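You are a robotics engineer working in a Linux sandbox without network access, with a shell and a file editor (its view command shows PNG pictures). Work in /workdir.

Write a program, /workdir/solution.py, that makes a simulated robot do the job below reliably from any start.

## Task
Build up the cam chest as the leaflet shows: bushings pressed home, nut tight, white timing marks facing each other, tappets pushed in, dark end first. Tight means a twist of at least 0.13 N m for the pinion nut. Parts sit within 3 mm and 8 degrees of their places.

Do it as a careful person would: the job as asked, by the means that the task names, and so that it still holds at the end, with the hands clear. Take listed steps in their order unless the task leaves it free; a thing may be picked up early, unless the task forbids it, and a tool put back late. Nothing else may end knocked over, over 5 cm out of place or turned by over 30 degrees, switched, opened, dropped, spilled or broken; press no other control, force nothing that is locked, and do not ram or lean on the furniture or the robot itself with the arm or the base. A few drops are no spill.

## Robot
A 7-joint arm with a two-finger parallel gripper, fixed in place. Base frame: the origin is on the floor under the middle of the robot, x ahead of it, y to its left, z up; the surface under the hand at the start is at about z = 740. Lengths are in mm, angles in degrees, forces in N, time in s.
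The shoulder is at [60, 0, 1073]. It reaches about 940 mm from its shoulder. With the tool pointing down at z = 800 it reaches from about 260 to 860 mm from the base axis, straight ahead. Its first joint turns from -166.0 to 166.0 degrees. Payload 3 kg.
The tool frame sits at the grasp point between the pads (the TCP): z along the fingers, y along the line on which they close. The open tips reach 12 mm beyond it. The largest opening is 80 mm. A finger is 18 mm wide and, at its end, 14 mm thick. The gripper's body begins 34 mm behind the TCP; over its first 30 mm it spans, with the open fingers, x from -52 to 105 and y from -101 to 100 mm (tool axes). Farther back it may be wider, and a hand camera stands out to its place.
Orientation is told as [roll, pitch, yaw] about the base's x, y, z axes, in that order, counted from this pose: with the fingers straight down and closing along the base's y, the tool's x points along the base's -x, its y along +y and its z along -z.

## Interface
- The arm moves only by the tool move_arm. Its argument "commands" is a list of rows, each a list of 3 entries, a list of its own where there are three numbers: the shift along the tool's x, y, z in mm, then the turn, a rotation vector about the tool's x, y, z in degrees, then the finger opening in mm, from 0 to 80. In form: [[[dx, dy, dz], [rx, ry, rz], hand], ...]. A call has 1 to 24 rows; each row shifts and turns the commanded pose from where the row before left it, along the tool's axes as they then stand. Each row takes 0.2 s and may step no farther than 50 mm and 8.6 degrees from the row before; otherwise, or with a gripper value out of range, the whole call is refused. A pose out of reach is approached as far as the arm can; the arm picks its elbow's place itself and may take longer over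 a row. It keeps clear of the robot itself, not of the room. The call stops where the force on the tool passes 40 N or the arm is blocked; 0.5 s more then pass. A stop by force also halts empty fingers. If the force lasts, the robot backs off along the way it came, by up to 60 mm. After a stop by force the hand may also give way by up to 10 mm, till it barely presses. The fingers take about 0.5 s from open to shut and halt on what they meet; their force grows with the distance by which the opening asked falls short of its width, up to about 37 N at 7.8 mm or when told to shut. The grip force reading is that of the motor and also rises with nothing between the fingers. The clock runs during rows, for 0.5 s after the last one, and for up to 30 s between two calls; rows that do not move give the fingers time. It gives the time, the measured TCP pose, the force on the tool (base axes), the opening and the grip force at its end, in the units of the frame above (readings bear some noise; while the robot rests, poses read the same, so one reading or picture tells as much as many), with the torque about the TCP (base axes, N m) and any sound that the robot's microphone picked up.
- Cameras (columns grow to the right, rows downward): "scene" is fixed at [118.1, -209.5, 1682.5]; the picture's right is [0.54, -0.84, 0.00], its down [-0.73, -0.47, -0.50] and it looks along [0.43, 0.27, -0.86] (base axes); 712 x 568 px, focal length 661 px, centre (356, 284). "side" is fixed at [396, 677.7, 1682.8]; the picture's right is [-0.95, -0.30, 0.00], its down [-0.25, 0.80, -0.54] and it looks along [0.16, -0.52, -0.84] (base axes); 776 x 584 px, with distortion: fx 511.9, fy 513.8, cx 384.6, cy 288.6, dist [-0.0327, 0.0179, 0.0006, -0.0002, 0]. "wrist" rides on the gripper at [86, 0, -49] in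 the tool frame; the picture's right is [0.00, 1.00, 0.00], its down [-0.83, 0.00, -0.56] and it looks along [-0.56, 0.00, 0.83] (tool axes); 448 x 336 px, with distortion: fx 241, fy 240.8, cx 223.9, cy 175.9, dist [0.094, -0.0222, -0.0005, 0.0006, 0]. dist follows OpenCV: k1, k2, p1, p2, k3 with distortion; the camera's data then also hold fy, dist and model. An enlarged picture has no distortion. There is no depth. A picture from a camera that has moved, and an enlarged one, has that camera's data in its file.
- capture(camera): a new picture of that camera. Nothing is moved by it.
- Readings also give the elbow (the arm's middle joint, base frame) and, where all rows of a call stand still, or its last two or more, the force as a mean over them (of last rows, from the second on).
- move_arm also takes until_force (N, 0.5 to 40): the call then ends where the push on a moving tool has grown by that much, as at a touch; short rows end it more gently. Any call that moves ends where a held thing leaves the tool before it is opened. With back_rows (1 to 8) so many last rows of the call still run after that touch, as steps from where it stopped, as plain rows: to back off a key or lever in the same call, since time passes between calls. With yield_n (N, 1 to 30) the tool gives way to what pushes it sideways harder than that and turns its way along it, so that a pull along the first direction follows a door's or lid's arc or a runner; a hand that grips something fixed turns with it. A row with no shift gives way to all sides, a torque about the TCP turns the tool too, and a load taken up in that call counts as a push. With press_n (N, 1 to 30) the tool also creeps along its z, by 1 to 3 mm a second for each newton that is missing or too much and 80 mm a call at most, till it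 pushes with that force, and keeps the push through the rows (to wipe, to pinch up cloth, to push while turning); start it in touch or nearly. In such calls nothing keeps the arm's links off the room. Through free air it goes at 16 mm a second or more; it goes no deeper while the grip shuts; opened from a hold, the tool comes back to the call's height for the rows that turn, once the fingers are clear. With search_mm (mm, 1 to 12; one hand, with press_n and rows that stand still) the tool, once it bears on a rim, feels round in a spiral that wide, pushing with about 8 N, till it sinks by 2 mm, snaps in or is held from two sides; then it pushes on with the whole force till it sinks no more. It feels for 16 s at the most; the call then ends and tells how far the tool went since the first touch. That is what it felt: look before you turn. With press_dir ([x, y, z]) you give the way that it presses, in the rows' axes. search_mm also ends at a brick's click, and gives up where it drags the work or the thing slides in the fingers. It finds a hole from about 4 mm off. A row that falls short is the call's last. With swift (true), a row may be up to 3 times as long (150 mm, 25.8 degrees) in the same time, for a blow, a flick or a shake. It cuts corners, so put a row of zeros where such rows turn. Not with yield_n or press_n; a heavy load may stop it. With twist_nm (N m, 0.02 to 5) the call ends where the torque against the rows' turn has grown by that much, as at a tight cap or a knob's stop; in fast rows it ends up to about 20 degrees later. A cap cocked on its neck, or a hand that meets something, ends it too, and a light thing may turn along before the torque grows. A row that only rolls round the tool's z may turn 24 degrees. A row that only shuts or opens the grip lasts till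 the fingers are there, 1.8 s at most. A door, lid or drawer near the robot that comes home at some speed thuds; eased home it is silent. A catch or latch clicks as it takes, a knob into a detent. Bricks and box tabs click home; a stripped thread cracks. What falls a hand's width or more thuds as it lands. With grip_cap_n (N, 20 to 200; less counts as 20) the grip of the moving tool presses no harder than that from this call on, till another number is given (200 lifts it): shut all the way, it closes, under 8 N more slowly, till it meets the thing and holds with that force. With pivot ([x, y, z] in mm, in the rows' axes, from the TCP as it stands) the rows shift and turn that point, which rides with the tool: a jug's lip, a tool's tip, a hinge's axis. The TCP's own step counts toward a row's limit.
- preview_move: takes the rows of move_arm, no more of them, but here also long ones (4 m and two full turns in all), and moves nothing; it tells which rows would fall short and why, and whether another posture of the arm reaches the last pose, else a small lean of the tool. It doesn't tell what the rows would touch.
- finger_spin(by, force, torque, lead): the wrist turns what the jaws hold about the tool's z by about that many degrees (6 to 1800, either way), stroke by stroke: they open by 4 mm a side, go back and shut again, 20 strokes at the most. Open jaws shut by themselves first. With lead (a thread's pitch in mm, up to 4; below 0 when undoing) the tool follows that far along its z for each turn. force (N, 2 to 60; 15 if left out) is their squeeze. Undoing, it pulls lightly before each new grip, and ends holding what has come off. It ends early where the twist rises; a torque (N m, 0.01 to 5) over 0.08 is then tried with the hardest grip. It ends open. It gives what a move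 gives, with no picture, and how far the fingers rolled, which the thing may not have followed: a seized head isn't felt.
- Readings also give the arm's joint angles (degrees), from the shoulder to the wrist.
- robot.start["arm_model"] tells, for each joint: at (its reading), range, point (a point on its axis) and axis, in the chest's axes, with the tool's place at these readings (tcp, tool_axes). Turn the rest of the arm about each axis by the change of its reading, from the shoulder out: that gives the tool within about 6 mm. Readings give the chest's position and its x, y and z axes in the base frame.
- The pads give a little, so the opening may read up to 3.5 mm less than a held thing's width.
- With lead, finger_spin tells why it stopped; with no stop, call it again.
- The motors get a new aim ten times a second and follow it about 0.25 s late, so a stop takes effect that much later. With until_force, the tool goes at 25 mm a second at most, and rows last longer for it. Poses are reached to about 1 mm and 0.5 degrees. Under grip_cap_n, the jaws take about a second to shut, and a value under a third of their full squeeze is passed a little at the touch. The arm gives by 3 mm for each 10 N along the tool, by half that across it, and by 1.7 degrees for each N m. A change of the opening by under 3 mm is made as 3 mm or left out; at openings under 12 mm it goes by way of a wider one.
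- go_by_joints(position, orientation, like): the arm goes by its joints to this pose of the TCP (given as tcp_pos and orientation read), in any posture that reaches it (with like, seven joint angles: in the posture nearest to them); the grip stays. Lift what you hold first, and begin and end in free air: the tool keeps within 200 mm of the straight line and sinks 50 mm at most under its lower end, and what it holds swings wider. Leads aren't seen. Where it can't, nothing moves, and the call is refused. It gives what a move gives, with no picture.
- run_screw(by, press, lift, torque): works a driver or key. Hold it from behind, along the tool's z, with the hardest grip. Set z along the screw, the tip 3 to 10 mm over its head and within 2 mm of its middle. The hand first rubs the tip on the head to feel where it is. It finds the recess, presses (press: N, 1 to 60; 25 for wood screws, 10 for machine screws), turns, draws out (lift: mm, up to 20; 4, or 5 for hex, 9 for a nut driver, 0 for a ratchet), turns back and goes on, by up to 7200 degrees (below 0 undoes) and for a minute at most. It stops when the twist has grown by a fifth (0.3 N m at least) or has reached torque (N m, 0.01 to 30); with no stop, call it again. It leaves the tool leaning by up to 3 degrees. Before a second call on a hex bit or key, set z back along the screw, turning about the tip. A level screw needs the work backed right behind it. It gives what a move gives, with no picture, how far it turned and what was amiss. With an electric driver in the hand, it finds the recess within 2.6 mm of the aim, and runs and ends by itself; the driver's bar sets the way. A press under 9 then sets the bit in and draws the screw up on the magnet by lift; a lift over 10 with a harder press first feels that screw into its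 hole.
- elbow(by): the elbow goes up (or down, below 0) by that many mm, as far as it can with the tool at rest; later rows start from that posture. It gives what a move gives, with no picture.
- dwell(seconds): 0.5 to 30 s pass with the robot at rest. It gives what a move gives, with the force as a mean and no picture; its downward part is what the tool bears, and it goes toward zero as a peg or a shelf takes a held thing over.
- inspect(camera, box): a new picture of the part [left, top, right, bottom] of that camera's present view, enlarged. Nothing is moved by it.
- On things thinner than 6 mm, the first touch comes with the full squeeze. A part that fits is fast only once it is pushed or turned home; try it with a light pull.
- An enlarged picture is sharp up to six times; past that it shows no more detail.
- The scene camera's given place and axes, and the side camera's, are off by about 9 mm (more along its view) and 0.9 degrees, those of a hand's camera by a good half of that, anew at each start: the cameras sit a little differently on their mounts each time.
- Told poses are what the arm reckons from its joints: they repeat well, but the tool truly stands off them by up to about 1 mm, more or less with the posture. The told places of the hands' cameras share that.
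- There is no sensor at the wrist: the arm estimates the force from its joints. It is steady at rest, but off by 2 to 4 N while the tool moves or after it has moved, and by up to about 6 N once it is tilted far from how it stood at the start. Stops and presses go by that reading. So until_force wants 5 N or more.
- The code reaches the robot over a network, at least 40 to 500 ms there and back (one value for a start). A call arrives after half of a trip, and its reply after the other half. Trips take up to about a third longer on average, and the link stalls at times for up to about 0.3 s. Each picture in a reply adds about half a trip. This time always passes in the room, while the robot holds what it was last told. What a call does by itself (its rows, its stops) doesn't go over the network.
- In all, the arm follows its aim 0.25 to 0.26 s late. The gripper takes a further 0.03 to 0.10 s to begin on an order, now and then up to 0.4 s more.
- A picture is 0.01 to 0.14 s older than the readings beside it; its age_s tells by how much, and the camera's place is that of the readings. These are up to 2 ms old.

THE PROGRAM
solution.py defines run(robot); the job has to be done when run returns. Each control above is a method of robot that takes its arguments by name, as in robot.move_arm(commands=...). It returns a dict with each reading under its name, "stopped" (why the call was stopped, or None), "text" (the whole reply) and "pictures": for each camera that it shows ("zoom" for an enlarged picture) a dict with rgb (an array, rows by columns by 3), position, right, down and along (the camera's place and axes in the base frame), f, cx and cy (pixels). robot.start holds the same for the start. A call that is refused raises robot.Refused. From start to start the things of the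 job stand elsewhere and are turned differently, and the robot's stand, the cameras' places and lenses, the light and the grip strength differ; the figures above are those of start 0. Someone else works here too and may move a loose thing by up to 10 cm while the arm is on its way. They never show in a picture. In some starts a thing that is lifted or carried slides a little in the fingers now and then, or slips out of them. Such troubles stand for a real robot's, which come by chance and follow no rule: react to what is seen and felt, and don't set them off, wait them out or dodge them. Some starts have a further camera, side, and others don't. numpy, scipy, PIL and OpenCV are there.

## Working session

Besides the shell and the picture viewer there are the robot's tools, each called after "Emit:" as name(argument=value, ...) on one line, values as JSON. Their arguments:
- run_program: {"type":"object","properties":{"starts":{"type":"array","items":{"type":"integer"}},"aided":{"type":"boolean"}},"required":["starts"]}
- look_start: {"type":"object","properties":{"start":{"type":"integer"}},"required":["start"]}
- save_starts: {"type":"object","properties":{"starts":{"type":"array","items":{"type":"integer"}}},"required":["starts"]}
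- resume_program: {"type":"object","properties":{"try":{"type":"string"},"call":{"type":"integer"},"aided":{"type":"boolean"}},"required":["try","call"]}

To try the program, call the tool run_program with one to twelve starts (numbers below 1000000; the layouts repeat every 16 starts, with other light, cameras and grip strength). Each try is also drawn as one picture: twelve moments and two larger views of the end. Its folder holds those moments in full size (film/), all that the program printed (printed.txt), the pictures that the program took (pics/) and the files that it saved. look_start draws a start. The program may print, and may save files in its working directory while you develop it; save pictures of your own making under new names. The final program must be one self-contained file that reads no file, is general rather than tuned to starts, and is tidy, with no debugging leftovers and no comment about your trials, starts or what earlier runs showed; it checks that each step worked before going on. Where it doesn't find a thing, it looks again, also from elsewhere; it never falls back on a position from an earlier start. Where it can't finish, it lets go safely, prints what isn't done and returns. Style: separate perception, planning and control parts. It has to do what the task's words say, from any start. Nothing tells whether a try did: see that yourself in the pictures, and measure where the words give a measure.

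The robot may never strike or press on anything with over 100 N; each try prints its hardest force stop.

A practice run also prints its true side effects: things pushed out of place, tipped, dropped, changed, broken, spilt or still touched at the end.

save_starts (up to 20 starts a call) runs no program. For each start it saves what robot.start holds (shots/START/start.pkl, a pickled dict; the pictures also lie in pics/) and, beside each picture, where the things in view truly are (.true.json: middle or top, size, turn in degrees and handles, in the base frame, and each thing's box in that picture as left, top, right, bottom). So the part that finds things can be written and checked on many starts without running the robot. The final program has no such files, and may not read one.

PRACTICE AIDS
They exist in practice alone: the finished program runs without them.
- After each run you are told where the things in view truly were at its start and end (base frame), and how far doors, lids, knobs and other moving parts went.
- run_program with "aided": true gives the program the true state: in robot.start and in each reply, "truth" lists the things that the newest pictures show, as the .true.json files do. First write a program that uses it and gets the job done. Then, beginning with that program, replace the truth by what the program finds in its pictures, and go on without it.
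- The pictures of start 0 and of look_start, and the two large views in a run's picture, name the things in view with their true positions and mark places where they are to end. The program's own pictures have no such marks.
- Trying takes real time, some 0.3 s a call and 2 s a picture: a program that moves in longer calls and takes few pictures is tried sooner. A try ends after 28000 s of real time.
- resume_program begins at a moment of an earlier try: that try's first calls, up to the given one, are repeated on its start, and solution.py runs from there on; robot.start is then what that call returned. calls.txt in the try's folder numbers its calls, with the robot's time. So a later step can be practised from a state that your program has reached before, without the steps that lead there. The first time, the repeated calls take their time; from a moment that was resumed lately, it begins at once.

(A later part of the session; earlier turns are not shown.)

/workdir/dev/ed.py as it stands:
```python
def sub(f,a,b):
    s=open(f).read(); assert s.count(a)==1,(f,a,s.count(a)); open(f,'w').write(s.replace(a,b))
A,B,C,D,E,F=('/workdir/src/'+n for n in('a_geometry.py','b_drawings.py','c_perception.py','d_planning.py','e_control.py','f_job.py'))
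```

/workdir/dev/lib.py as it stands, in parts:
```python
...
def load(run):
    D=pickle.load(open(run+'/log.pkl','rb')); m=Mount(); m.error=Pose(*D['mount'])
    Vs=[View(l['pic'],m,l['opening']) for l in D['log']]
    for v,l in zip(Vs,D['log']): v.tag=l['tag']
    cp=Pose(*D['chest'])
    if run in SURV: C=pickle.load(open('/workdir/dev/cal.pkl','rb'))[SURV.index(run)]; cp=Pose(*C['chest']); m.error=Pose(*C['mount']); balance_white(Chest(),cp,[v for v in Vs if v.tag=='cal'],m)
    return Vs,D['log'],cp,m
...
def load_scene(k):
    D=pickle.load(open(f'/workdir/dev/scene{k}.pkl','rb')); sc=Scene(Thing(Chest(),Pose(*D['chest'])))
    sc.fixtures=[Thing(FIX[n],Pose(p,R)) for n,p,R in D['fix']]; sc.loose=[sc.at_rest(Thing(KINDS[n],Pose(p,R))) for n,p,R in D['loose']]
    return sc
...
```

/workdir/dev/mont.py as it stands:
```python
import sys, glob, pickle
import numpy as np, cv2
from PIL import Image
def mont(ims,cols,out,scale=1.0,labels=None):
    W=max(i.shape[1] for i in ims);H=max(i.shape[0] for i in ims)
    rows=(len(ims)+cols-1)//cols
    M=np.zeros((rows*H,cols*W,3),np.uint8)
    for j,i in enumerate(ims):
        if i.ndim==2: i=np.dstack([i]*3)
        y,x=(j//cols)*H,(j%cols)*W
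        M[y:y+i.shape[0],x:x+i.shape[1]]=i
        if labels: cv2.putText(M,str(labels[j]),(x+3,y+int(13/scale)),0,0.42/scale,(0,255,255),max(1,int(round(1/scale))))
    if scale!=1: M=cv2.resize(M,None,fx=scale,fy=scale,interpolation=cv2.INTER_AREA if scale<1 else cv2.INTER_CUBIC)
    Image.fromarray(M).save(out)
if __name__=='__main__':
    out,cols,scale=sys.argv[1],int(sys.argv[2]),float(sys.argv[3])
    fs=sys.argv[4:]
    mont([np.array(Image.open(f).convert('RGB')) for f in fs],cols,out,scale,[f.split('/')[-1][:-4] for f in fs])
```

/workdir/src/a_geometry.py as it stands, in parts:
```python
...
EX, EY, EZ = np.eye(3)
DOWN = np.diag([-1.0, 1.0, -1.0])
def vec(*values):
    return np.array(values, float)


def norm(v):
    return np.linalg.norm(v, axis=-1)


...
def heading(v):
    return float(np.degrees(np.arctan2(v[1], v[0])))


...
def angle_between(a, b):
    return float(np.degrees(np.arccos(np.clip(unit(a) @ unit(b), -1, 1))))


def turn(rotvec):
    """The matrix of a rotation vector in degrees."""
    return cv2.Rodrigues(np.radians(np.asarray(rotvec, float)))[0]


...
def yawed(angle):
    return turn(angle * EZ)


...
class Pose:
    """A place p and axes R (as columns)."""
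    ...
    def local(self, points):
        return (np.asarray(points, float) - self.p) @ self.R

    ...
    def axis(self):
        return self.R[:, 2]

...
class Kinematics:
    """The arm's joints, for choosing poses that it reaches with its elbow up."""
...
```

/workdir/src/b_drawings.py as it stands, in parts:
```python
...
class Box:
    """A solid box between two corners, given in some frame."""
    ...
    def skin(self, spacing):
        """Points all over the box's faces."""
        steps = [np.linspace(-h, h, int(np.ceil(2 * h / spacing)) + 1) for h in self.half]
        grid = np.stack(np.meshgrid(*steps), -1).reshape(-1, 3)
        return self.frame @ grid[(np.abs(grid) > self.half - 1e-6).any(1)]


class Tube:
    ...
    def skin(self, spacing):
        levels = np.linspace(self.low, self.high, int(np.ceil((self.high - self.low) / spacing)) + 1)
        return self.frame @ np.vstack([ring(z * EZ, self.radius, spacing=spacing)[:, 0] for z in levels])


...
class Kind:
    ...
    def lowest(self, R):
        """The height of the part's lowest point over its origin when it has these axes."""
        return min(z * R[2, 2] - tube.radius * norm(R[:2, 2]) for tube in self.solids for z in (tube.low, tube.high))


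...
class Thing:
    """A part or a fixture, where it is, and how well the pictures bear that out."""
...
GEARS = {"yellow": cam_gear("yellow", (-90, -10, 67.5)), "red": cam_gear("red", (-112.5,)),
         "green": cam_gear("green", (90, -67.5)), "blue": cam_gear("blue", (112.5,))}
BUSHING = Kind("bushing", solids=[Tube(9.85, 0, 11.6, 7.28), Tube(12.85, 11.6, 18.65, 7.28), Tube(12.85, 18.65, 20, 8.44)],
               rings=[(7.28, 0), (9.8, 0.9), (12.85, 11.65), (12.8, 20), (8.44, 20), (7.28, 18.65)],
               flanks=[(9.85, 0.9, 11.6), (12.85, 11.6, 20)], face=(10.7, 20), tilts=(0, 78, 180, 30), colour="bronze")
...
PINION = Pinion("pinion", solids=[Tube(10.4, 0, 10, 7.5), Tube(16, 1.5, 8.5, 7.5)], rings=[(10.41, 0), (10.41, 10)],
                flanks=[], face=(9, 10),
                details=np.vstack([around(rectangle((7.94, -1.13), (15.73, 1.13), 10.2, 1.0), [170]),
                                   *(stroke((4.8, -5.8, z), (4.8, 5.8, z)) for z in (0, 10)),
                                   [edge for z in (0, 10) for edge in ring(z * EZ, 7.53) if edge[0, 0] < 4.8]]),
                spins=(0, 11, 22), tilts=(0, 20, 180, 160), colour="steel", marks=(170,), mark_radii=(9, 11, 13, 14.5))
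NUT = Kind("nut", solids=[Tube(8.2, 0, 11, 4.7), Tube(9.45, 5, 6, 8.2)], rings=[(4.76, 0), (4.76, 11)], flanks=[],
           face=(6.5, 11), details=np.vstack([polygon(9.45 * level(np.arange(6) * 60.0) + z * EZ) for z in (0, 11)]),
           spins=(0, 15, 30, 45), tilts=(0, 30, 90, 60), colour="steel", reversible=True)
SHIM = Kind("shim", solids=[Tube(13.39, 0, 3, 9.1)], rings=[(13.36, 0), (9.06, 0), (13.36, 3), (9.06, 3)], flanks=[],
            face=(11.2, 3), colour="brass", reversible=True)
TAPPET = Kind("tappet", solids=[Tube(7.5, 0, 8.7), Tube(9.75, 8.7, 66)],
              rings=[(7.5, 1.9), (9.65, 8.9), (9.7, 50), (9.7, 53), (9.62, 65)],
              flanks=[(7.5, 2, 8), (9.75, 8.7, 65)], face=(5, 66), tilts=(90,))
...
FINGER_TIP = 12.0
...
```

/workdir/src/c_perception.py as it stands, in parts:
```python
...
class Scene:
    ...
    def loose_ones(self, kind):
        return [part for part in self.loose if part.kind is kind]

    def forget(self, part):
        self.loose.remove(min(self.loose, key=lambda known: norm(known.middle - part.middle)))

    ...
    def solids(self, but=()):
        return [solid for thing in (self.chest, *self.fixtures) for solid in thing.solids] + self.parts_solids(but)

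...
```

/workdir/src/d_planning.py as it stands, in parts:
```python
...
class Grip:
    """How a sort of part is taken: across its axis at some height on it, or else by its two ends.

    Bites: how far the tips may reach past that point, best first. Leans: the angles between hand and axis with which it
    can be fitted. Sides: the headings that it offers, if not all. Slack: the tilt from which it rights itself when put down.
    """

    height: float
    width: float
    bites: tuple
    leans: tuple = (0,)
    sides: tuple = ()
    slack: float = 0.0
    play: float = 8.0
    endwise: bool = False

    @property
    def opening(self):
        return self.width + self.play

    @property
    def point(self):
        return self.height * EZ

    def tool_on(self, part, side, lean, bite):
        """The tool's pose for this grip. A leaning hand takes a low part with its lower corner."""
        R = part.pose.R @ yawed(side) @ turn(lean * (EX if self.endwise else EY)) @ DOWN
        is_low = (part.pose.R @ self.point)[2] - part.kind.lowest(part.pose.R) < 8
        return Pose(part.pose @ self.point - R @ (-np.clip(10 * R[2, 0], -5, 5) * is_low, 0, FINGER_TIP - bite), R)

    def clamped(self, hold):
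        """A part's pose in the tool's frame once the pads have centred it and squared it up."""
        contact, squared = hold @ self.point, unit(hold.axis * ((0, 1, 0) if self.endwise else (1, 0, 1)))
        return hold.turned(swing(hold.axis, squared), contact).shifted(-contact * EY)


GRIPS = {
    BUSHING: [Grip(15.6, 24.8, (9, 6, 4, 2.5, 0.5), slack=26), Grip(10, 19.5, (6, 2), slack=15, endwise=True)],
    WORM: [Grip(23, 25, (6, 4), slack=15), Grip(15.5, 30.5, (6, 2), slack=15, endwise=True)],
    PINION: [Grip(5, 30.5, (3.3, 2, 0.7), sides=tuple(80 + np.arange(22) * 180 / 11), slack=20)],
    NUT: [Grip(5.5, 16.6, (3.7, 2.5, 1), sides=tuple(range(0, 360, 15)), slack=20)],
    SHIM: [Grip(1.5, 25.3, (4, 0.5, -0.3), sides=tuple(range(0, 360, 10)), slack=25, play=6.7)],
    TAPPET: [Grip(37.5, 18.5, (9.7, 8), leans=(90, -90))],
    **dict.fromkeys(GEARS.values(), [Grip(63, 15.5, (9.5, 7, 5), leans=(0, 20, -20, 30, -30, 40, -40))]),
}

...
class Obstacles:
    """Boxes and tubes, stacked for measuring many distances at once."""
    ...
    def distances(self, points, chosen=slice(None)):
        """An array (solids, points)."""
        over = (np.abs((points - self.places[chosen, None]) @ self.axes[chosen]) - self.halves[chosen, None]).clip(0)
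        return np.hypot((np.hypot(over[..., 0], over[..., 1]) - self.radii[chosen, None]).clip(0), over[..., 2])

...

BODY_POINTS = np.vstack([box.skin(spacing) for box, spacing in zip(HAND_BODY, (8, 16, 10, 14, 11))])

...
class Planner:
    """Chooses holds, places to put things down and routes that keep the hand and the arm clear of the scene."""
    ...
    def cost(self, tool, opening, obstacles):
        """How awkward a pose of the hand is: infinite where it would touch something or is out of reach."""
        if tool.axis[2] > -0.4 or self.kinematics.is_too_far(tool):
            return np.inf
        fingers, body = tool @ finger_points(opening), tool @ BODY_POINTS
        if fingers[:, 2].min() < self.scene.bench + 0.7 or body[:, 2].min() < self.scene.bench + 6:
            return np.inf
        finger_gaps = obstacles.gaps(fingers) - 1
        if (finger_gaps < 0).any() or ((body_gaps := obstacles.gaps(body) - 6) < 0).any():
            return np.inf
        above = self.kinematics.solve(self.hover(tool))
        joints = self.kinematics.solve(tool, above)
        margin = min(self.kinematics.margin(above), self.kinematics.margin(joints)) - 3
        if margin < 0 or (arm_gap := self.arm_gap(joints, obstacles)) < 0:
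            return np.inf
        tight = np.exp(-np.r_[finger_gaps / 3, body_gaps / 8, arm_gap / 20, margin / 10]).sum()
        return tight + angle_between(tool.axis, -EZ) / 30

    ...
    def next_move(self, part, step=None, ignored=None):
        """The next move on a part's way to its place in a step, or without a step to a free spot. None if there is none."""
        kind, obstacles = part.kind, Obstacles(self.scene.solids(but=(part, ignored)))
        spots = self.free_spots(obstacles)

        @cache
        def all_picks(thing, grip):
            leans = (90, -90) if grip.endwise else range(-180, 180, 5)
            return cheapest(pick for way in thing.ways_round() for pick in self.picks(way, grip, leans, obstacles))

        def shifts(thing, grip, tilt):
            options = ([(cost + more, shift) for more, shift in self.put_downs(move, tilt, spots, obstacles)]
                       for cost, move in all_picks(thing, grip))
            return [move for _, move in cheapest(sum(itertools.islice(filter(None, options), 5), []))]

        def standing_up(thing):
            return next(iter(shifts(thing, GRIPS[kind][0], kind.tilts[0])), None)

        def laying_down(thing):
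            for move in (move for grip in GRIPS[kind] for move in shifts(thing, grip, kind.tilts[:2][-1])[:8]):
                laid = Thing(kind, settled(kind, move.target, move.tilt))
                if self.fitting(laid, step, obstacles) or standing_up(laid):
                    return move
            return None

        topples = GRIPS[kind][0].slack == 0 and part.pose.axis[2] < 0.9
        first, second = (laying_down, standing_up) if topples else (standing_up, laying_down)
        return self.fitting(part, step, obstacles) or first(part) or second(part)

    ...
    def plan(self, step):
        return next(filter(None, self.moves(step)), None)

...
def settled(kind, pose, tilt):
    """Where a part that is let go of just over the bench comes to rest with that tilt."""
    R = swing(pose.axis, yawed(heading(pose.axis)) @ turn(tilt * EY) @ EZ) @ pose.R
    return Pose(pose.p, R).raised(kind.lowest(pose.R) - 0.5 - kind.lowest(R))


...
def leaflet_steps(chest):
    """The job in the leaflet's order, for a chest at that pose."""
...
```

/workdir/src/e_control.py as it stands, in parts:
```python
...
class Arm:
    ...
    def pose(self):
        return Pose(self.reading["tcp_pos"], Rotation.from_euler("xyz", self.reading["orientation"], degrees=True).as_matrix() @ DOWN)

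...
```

View /tmp/v.png

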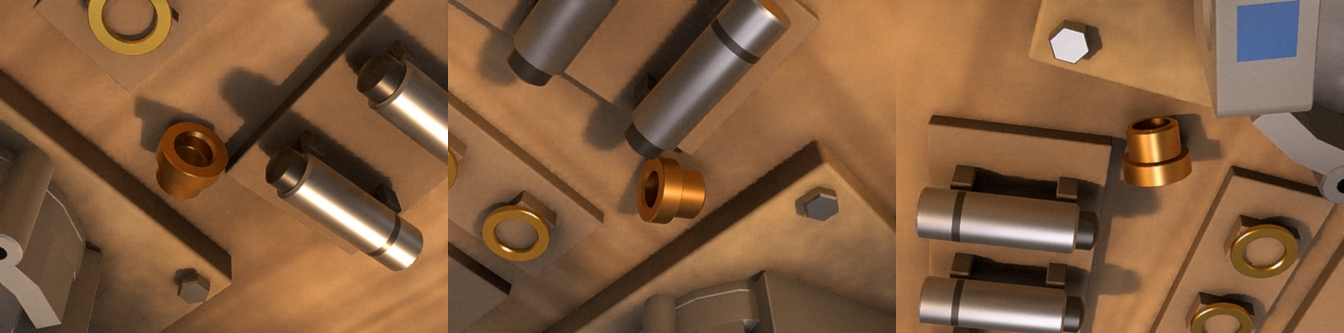

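```bash
cd /workdir/dev && cat > t30.py <<'EOF'
# stress: random drops. args: seed count [kind]
from lib import *
K=Kinematics(pickle.load(open('/workdir/shots/1/start.pkl','rb')))
REST={'bushing':(0,75,75,75,180),'worm':(0,90,90),'pinion':(0,0,0,180),'nut':(0,0,90),'gear':(60,60,60,60,0,135),'shim':(0,),'tappet':(90,)}
def case(seed):
    rng=np.random.default_rng(seed); L=rng.integers(16); sc=load_scene(L); cp=sc.chest.pose; S=leaflet_steps(cp); i=rng.integers(len(S))
    for st in S[:i+1]:
        ps=sorted(sc.loose_ones(st.kind),key=lambda p:norm(p.middle-K.shoulder))
        if not ps: return None
        sc.forget(ps[0]); sc.fitted.append(Thing(st.kind,st.home))
    sc.fitted.pop(); k=st.kind; ob=Obstacles(sc.solids()); share=rng.choice([0,0,0,0,rng.random(),rng.random(),1]); tilt=rng.choice(REST[k.name.split()[-1]])
    for _ in range(300):
        xy=ps[0].middle*(1-share)+st.home.p*share+rng.normal(0,35,3); R=yawed(rng.uniform(0,360))@turn(tilt*EY)@yawed(30 if k is NUT else rng.uniform(0,360))
        col=np.array([[*xy[:2],sc.bench+z] for z in np.arange(0,105,.2)]); ins=np.flatnonzero(ob.distances(col).min(0)==0); z=col[ins[-1],2]+.2 if len(ins) else sc.bench
        p=Thing(k,Pose(vec(*(xy-R@k.middle)[:2],z-k.lowest(R)),R))
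        if z<sc.bench+45 and ob.distances(np.vstack([s.skin(3) for s in p.solids])+.3*EZ).min()>0: sc.loose.append(p); return L,sc,st,p
if __name__=='__main__':
  res={}
  for seed in (range(int(sys.argv[1]),int(sys.argv[2])) if sys.argv[1]!='-' else map(int,sys.argv[2:])):
    c=case(seed)
    if not c or (os.environ.get('KIND') and os.environ['KIND'] not in c[2].kind.name): continue
    L,sc,st,p=c; P=Planner(K,sc); cp=sc.chest.pose; t=time.time(); log=[]; p0=p; lo=sc.loose_ones; sc.loose_ones=lambda k:[p]
    if st.kind in (SHIM,TAPPET,BUSHING): sc.loose=[q for q in sc.loose if q is p or q.kind is not st.kind]
    for i in range(5):
        mv=P.plan(st)
        if not mv: log.append('FAIL'); break
        log.append('fit' if mv.final else '%s%s%s'%(type(mv).__name__[0],'' if mv.part.kind is st.kind else 'other',mv.tilt))
        if mv.final: break
        sc.forget(mv.part); q=Thing(mv.part.kind,settled(mv.part.kind,mv.target,mv.tilt) if isinstance(mv,Move) else mv.target); sc.loose.append(q); p=q if q.kind is st.kind else p
    ok=log[-1]=='fit'; res.setdefault(st.kind.name.split()[-1],[]).append(ok)
    if not ok or time.time()-t>25 or sys.argv[1]=='-': print(seed,'L%d'%L,st.kind.name[-7:],cp.local(p0.middle).round().astype(int),'t%d h%d'%(round(angle_between(p0.pose.axis,EZ)),heading(p0.pose.axis@cp.R)),'r%d'%norm((p0.middle-K.shoulder)[:2]),*log,'%.0fs'%(time.time()-t),flush=True)
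  print({k:'%d/%d'%(sum(v),len(v)) for k,v in res.items()})
EOF
cat > two.sh <<'EOF'
#!/bin/bash
# two.sh "args1" "args2"
cd /workdir/dev; (OMP_NUM_THREADS=1 timeout 570 python3 -u $1 > /tmp/a.txt 2>&1 &  OMP_NUM_THREADS=1 timeout 570 python3 -u $2 > /tmp/b.txt 2>&1; wait); cat /tmp/a.txt /tmp/b.txt | sed -E 's/ +/ /g; s/\[ /[/g' | cut -c1-${3:-200}
EOF
chmod +x two.sh; ./two.sh "t30.py 0 70" "t30.py 70 140"
```

```text
1 L7 am gear [39 216 52] t135 h-80 r627 FAIL 1s
3 L12 bushing [-16 20 52] t75 h57 r507 FAIL 5s
4 L11 tappet [31 -44 50] t90 h110 r551 FAIL 1s
5 L10 tappet [-21 3 50] t90 h-178 r499 FAIL 1s
7 L15 shim [59 -17 42] t0 h-151 r580 FAIL 8s
9 L6 tappet [-77 -186 18] t90 h-142 r553 FAIL 0s
13 L14 tappet [-43 -6 50] t90 h-161 r481 FAIL 1s
17 L11 tappet [-139 -98 10] t90 h-94 r388 FAIL 0s
27 L0 shim [-12 -197 1] t0 h-102 r524 FAIL 4s
28 L10 tappet [-70 -55 22] t90 h-71 r458 FAIL 0s
29 L14 bushing [-51 2 52] t75 h-139 r475 FAIL 3s
30 L1 worm [136 -26 13] t90 h-35 r655 FAIL 1s
34 L1 bushing [-91 232 12] t75 h-36 r497 FAIL 0s
37 L2 shim [33 -9 42] t0 h-54 r556 FAIL 8s
41 L10 tappet [-144 -259 10] t90 h121 r474 FAIL 0s
52 L15 shim [33 -42 42] t0 h-151 r557 FAIL 7s
55 L15 tappet [-106 -169 10] t90 h-19 r458 FAIL 0s
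57 L1 shim [27 0 42] t0 h-87 r547 FAIL 8s
59 L12 shim [-35 -140 14] t0 h147 r532 FAIL 14s
60 L2 nut [-3 58 49] t90 h-3 r532 FAIL 4s
63 L7 am gear [251 399 24] t60 h103 r902 FAIL 0s
69 L0 shim [-20 -170 1] t0 h-102 r510 FAIL 3s
{'shim': '11/18', 'gear': '12/14', 'worm': '3/4', 'bushing': '7/10', 'tappet': '7/15', 'nut': '5/6', 'pinion': '2/2'}
70 L10 am gear [163 118 30] t135 h0 r689 FAIL 1s
73 L13 am gear [37 -29 70] t135 h68 r559 FAIL 5s
76 L9 tappet [45 46 50] t90 h-169 r571 FAIL 1s
77 L0 shim [-44 -123 14] t0 h-102 r479 FAIL 10s
80 L14 shim [-7 -191 2] t0 h74 r528 FAIL 3s
82 L11 tappet [35 -30 50] t90 h-125 r555 FAIL 1s
93 L15 tappet [-90 -402 18] t90 h158 r609 FAIL 0s
96 L13 shim [-29 -3 42] t0 h99 r491 FAIL 7s
98 L5 tappet [-77 -281 18] t90 h-156 r605 FAIL 0s
99 L15 am gear [52 -33 70] t135 h-138 r575 FAIL 2s
103 L8 pinion [186 -298 5] t180 h91 r777 FAIL 11s
104 L11 tappet [-115 -178 10] t90 h136 r434 FAIL 0s
105 L4 shim [-19 -1 42] t0 h74 r524 FAIL 8s
106 L8 tappet [62 -317 10] t90 h89 r677 FAIL 0s
110 L9 tappet [-15 -145 22] t90 h-19 r574 FAIL 0s
116 L3 bushing [19 -10 50] t180 h112 r538 FAIL 6s
117 L2 tappet [-74 -84 23] t90 h140 r446 FAIL 0s
119 L6 tappet [-98 -362 10] t90 h-79 r653 FAIL 0s
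121 L4 shim [-22 3 42] t0 h74 r521 FAIL 7s
125 L7 tappet [-100 -19 10] t90 h94 r422 FAIL 0s
129 L8 am gear [-21 5 70] t135 h-15 r499 FAIL 2s
131 L7 shim [47 -9 42] t0 h25 r570 FAIL 8s
132 L13 bushing [-22 13 50] t180 h-80 r498 FAIL 7s
133 L8 tappet [-110 -284 10] t90 h57 r516 FAIL 0s
134 L12 tappet [-42 -366 10] t90 h14 r653 FAIL 0s
135 L7 am gear [302 329 30] t135 h-178 r914 FAIL 0s
138 L10 am gear [61 -13 71] t135 h-127 r583 FAIL 2s
{'gear': '9/15', 'worm': '3/3', 'tappet': '9/21', 'shim': '10/16', 'nut': '1/1', 'bushing': '9/11', 'pinion': '1/2'}
```

```bash
cd /workdir/dev && python3 - <<'EOF'
from ed import *
sub(D,'''    can be fitted. Sides: the headings that it offers, if not all. Slack: the tilt from which it rights itself when put down.
''','''    can be fitted. Sides: the headings that it offers, if not all. Slack: the tilt from which it rights itself when put down.
    Skew: how far the jaws are out of square with it till they shut.
''')
sub(D,'''    endwise: bool = False

''','''    endwise: bool = False
    skew: float = 0.0

''')
sub(D,'''        R = part.pose.R @ yawed(side) @ turn(lean * (EX if self.endwise else EY)) @ DOWN
''','''        R = part.pose.R @ yawed(side) @ turn(self.skew * EX) @ turn(lean * (EX if self.endwise else EY)) @ DOWN
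''')
sub(D,'''    def clamped(self, hold):''','''    def makeshifts(self):
        """Narrower and skewed versions of the grip, for getting a part out of a tight spot."""
        return [replace(self, skew=skew, play=5 + abs(skew) / 3, bites=(7, 4, 2, 0.5)) for skew in (0, 12, -12, 24, -24)]

    def clamped(self, hold):''')
sub(D,'''    TAPPET: [Grip(37.5, 18.5, (9.7, 8), leans=(90, -90))],
    **dict.fromkeys(GEARS.values(), [Grip(63, 15.5, (9.5, 7, 5), leans=(0, 20, -20, 30, -30, 40, -40))]),
''','''    TAPPET: [Grip(37.5, 18.5, (9.7, 8, 5.5), leans=(90, -90)), Grip(18, 18.5, (8, 4)), Grip(58, 18.5, (8, 4))],
    **dict.fromkeys(GEARS.values(), [Grip(63, 15.5, (9.5, 7, 5), leans=(0, 20, -20, 30, -30, 40, -40)),
                                     Grip(7, 14, (7, 4)), Grip(45, 56, (9, 5))]),
''')
sub(D,'''    PINION: [Grip(5, 30.5, (3.3, 2, 0.7), sides=tuple(80 + np.arange(22) * 180 / 11), slack=20)],
    NUT: [Grip(5.5, 16.6, (3.7, 2.5, 1), sides=tuple(range(0, 360, 15)), slack=20)],
''','''    PINION: [Grip(5, 30.5, (3.3, 2, 0.7), sides=tuple(80 + np.arange(22) * 180 / 11), slack=20),
             Grip(5, 9.5, (6, 2), slack=15, endwise=True)],
    NUT: [Grip(5.5, 16.6, (3.7, 2.5, 1), sides=tuple(range(0, 360, 15)), slack=20), Grip(5.5, 10.5, (5, 2), slack=15, endwise=True)],
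''')
sub(D,'''            return np.inf
        return cost + 0.2 *''','''            return np.inf
        if any(own.distances(tool @ (PAD_POINTS + side * grip.width * EY)).min() > 0.8 for side in (0.5, -0.5)):
            return np.inf
        return cost + 0.2 *''')
sub(D,'''BODY_POINTS = ''','''PAD_POINTS = Box((-8, 0, -6), (8, 0, FINGER_TIP - 1)).skin(2)
BODY_POINTS = ''')
sub(D,'''            leans = (90, -90) if grip.endwise else range(-180, 180, 5)
''','''            leans = (90, -90) if grip.endwise else range(-180, 180, 15 if grip.skew else 5)
''')
sub(D,'''        topples = GRIPS''','''        def fetching(thing):
            tilts = (angle_between(thing.pose.axis, EZ), *kind.tilts[:2])
            grips = (grip for looser in zip(*map(Grip.makeshifts, GRIPS[kind])) for grip in looser)
            return next((move for grip in grips for tilt in tilts for move in shifts(thing, grip, tilt)), None)

        topples = GRIPS''')
sub(D,'''or first(part) or second(part)''','''or first(part) or second(part) or fetching(part)''')
sub(B,'tilts=(0, 20, 180, 160)','tilts=(0, 90, 180, 20, 160)')
sub(B,'tilts=(0, 30, 90, 60)','tilts=(0, 90, 30, 60)')
sub('t30.py','z<sc.bench+45 and','z<sc.bench+85 and (z<sc.bench+30 or z>sc.bench+60 or i<9) and')
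EOF
S=$(cat /tmp/a.txt /tmp/b.txt | grep FAIL | cut -d' ' -f1); ./two.sh "t30.py - $(echo $S | cut -d' ' -f1-24)" "t30.py - $(echo $S | cut -d' ' -f25-)"
```

```text
1 L7 am gear [22 142 97] t135 h174 r582 M60 fit 4s
3 L12 bushing [-16 20 52] t75 h57 r507 M75.0 M0 fit 6s
4 L11 tappet [-38 -52 85] t90 h137 r483 M90 fit 2s
5 L10 tappet [-52 35 85] t90 h113 r468 fit 0s
7 L15 shim [20 36 83] t0 h-151 r540 FAIL 31s
9 L6 tappet [-77 -186 18] t90 h-142 r553 M90 fit 1s
13 L14 tappet [-22 20 91] t90 h115 r506 M90 fit 4s
17 L11 tappet [-139 -98 10] t90 h-94 r388 M90 fit 1s
27 L0 shim [-12 -197 1] t0 h-102 r524 FAIL 10s
28 L10 tappet [-51 26 85] t90 h-66 r469 fit 0s
29 L14 bushing [-54 49 87] t75 h151 r482 M0 fit 7s
30 L1 worm [90 57 80] t90 h39 r614 M0 fit 5s
34 L1 bushing [-91 232 12] t75 h-36 r497 M75.0 M0 fit 5s
37 L2 shim [-47 -50 77] t0 h-54 r473 fit 0s
41 L10 tappet [-144 -259 10] t90 h121 r474 M90 fit 1s
52 L15 shim [69 -99 68] t0 h-151 r602 fit 0s
55 L15 tappet [-106 -169 10] t90 h-19 r458 M90 fit 1s
57 L1 shim [-7 51 83] t0 h-87 r518 fit 0s
59 L12 shim [29 -129 68] t0 h147 r586 fit 0s
60 L2 nut [-3 58 49] t90 h-3 r532 FAIL 20s
63 L7 am gear [251 399 24] t60 h103 r902 FAIL 4s
69 L0 shim [-20 -170 1] t0 h-102 r510 FAIL 10s
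70 L10 am gear [163 118 30] t135 h0 r689 M135.0 M60 fit 12s
73 L13 am gear [-43 -46 106] t135 h157 r482 M60 fit 4s
{'gear': '3/4', 'bushing': '3/3', 'tappet': '8/8', 'shim': '4/7', 'worm': '1/1', 'nut': '0/1'}
76 L9 tappet [-2 79 91] t90 h96 r520 M90 fit 6s
77 L0 shim [44 -84 83] t0 h-102 r564 fit 0s
80 L14 shim [-7 -191 2] t0 h74 r528 FAIL 10s
82 L11 tappet [-10 -110 85] t90 h109 r518 M90 fit 4s
93 L15 tappet [-90 -402 18] t90 h158 r609 M90 fit 2s
96 L13 shim [4 -5 83] t0 h99 r524 fit 0s
98 L5 tappet [-77 -281 18] t90 h-156 r605 M90 fit 2s
99 L15 am gear [-62 31 106] t135 h-160 r458 M60 fit 6s
103 L8 pinion [186 -298 5] t180 h91 r777 M90 M0 fit 7s
104 L11 tappet [-115 -178 10] t90 h136 r434 M90 fit 1s
105 L4 shim [86 57 68] t0 h74 r624 fit 1s
106 L8 tappet [62 -317 10] t90 h89 r677 FAIL 3s
110 L9 tappet [-15 -145 22] t90 h-19 r574 FAIL 7s
116 L3 bushing [19 -10 50] t180 h112 r538 M180.0 M78 M0 fit 15s
117 L2 tappet [-74 -84 23] t90 h140 r446 M90 fit 2s
119 L6 tappet [-98 -362 10] t90 h-79 r653 M90 fit 1s
121 L4 shim [3 6 83] t0 h74 r545 fit 0s
125 L7 tappet [-100 -19 10] t90 h94 r422 FAIL 3s
129 L8 am gear [26 77 79] t135 h126 r547 M60 fit 12s
131 L7 shim [-22 20 83] t0 h25 r505 fit 0s
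132 L13 bushing [43 26 89] t180 h-80 r562 M78 M0 fit 30s
133 L8 tappet [-110 -284 10] t90 h57 r516 M90 fit 1s
134 L12 tappet [-42 -366 10] t90 h14 r653 M90 fit 1s
135 L7 am gear [302 329 30] t135 h-178 r914 FAIL 4s
138 L10 am gear [-27 71 106] t135 h60 r494 M60 fit 17s
{'tappet': '9/12', 'shim': '5/6', 'gear': '3/4', 'pinion': '1/1', 'bushing': '2/2'}
```

```bash
cd /workdir; ls; wc -l src/*
```

```text
build.sh
dev
pics
runs
shots
solution.py
src
start0
  175 src/a_geometry.py
  316 src/b_drawings.py
  558 src/c_perception.py
  395 src/d_planning.py
  398 src/e_control.py
   55 src/f_job.py
 1897 total
```

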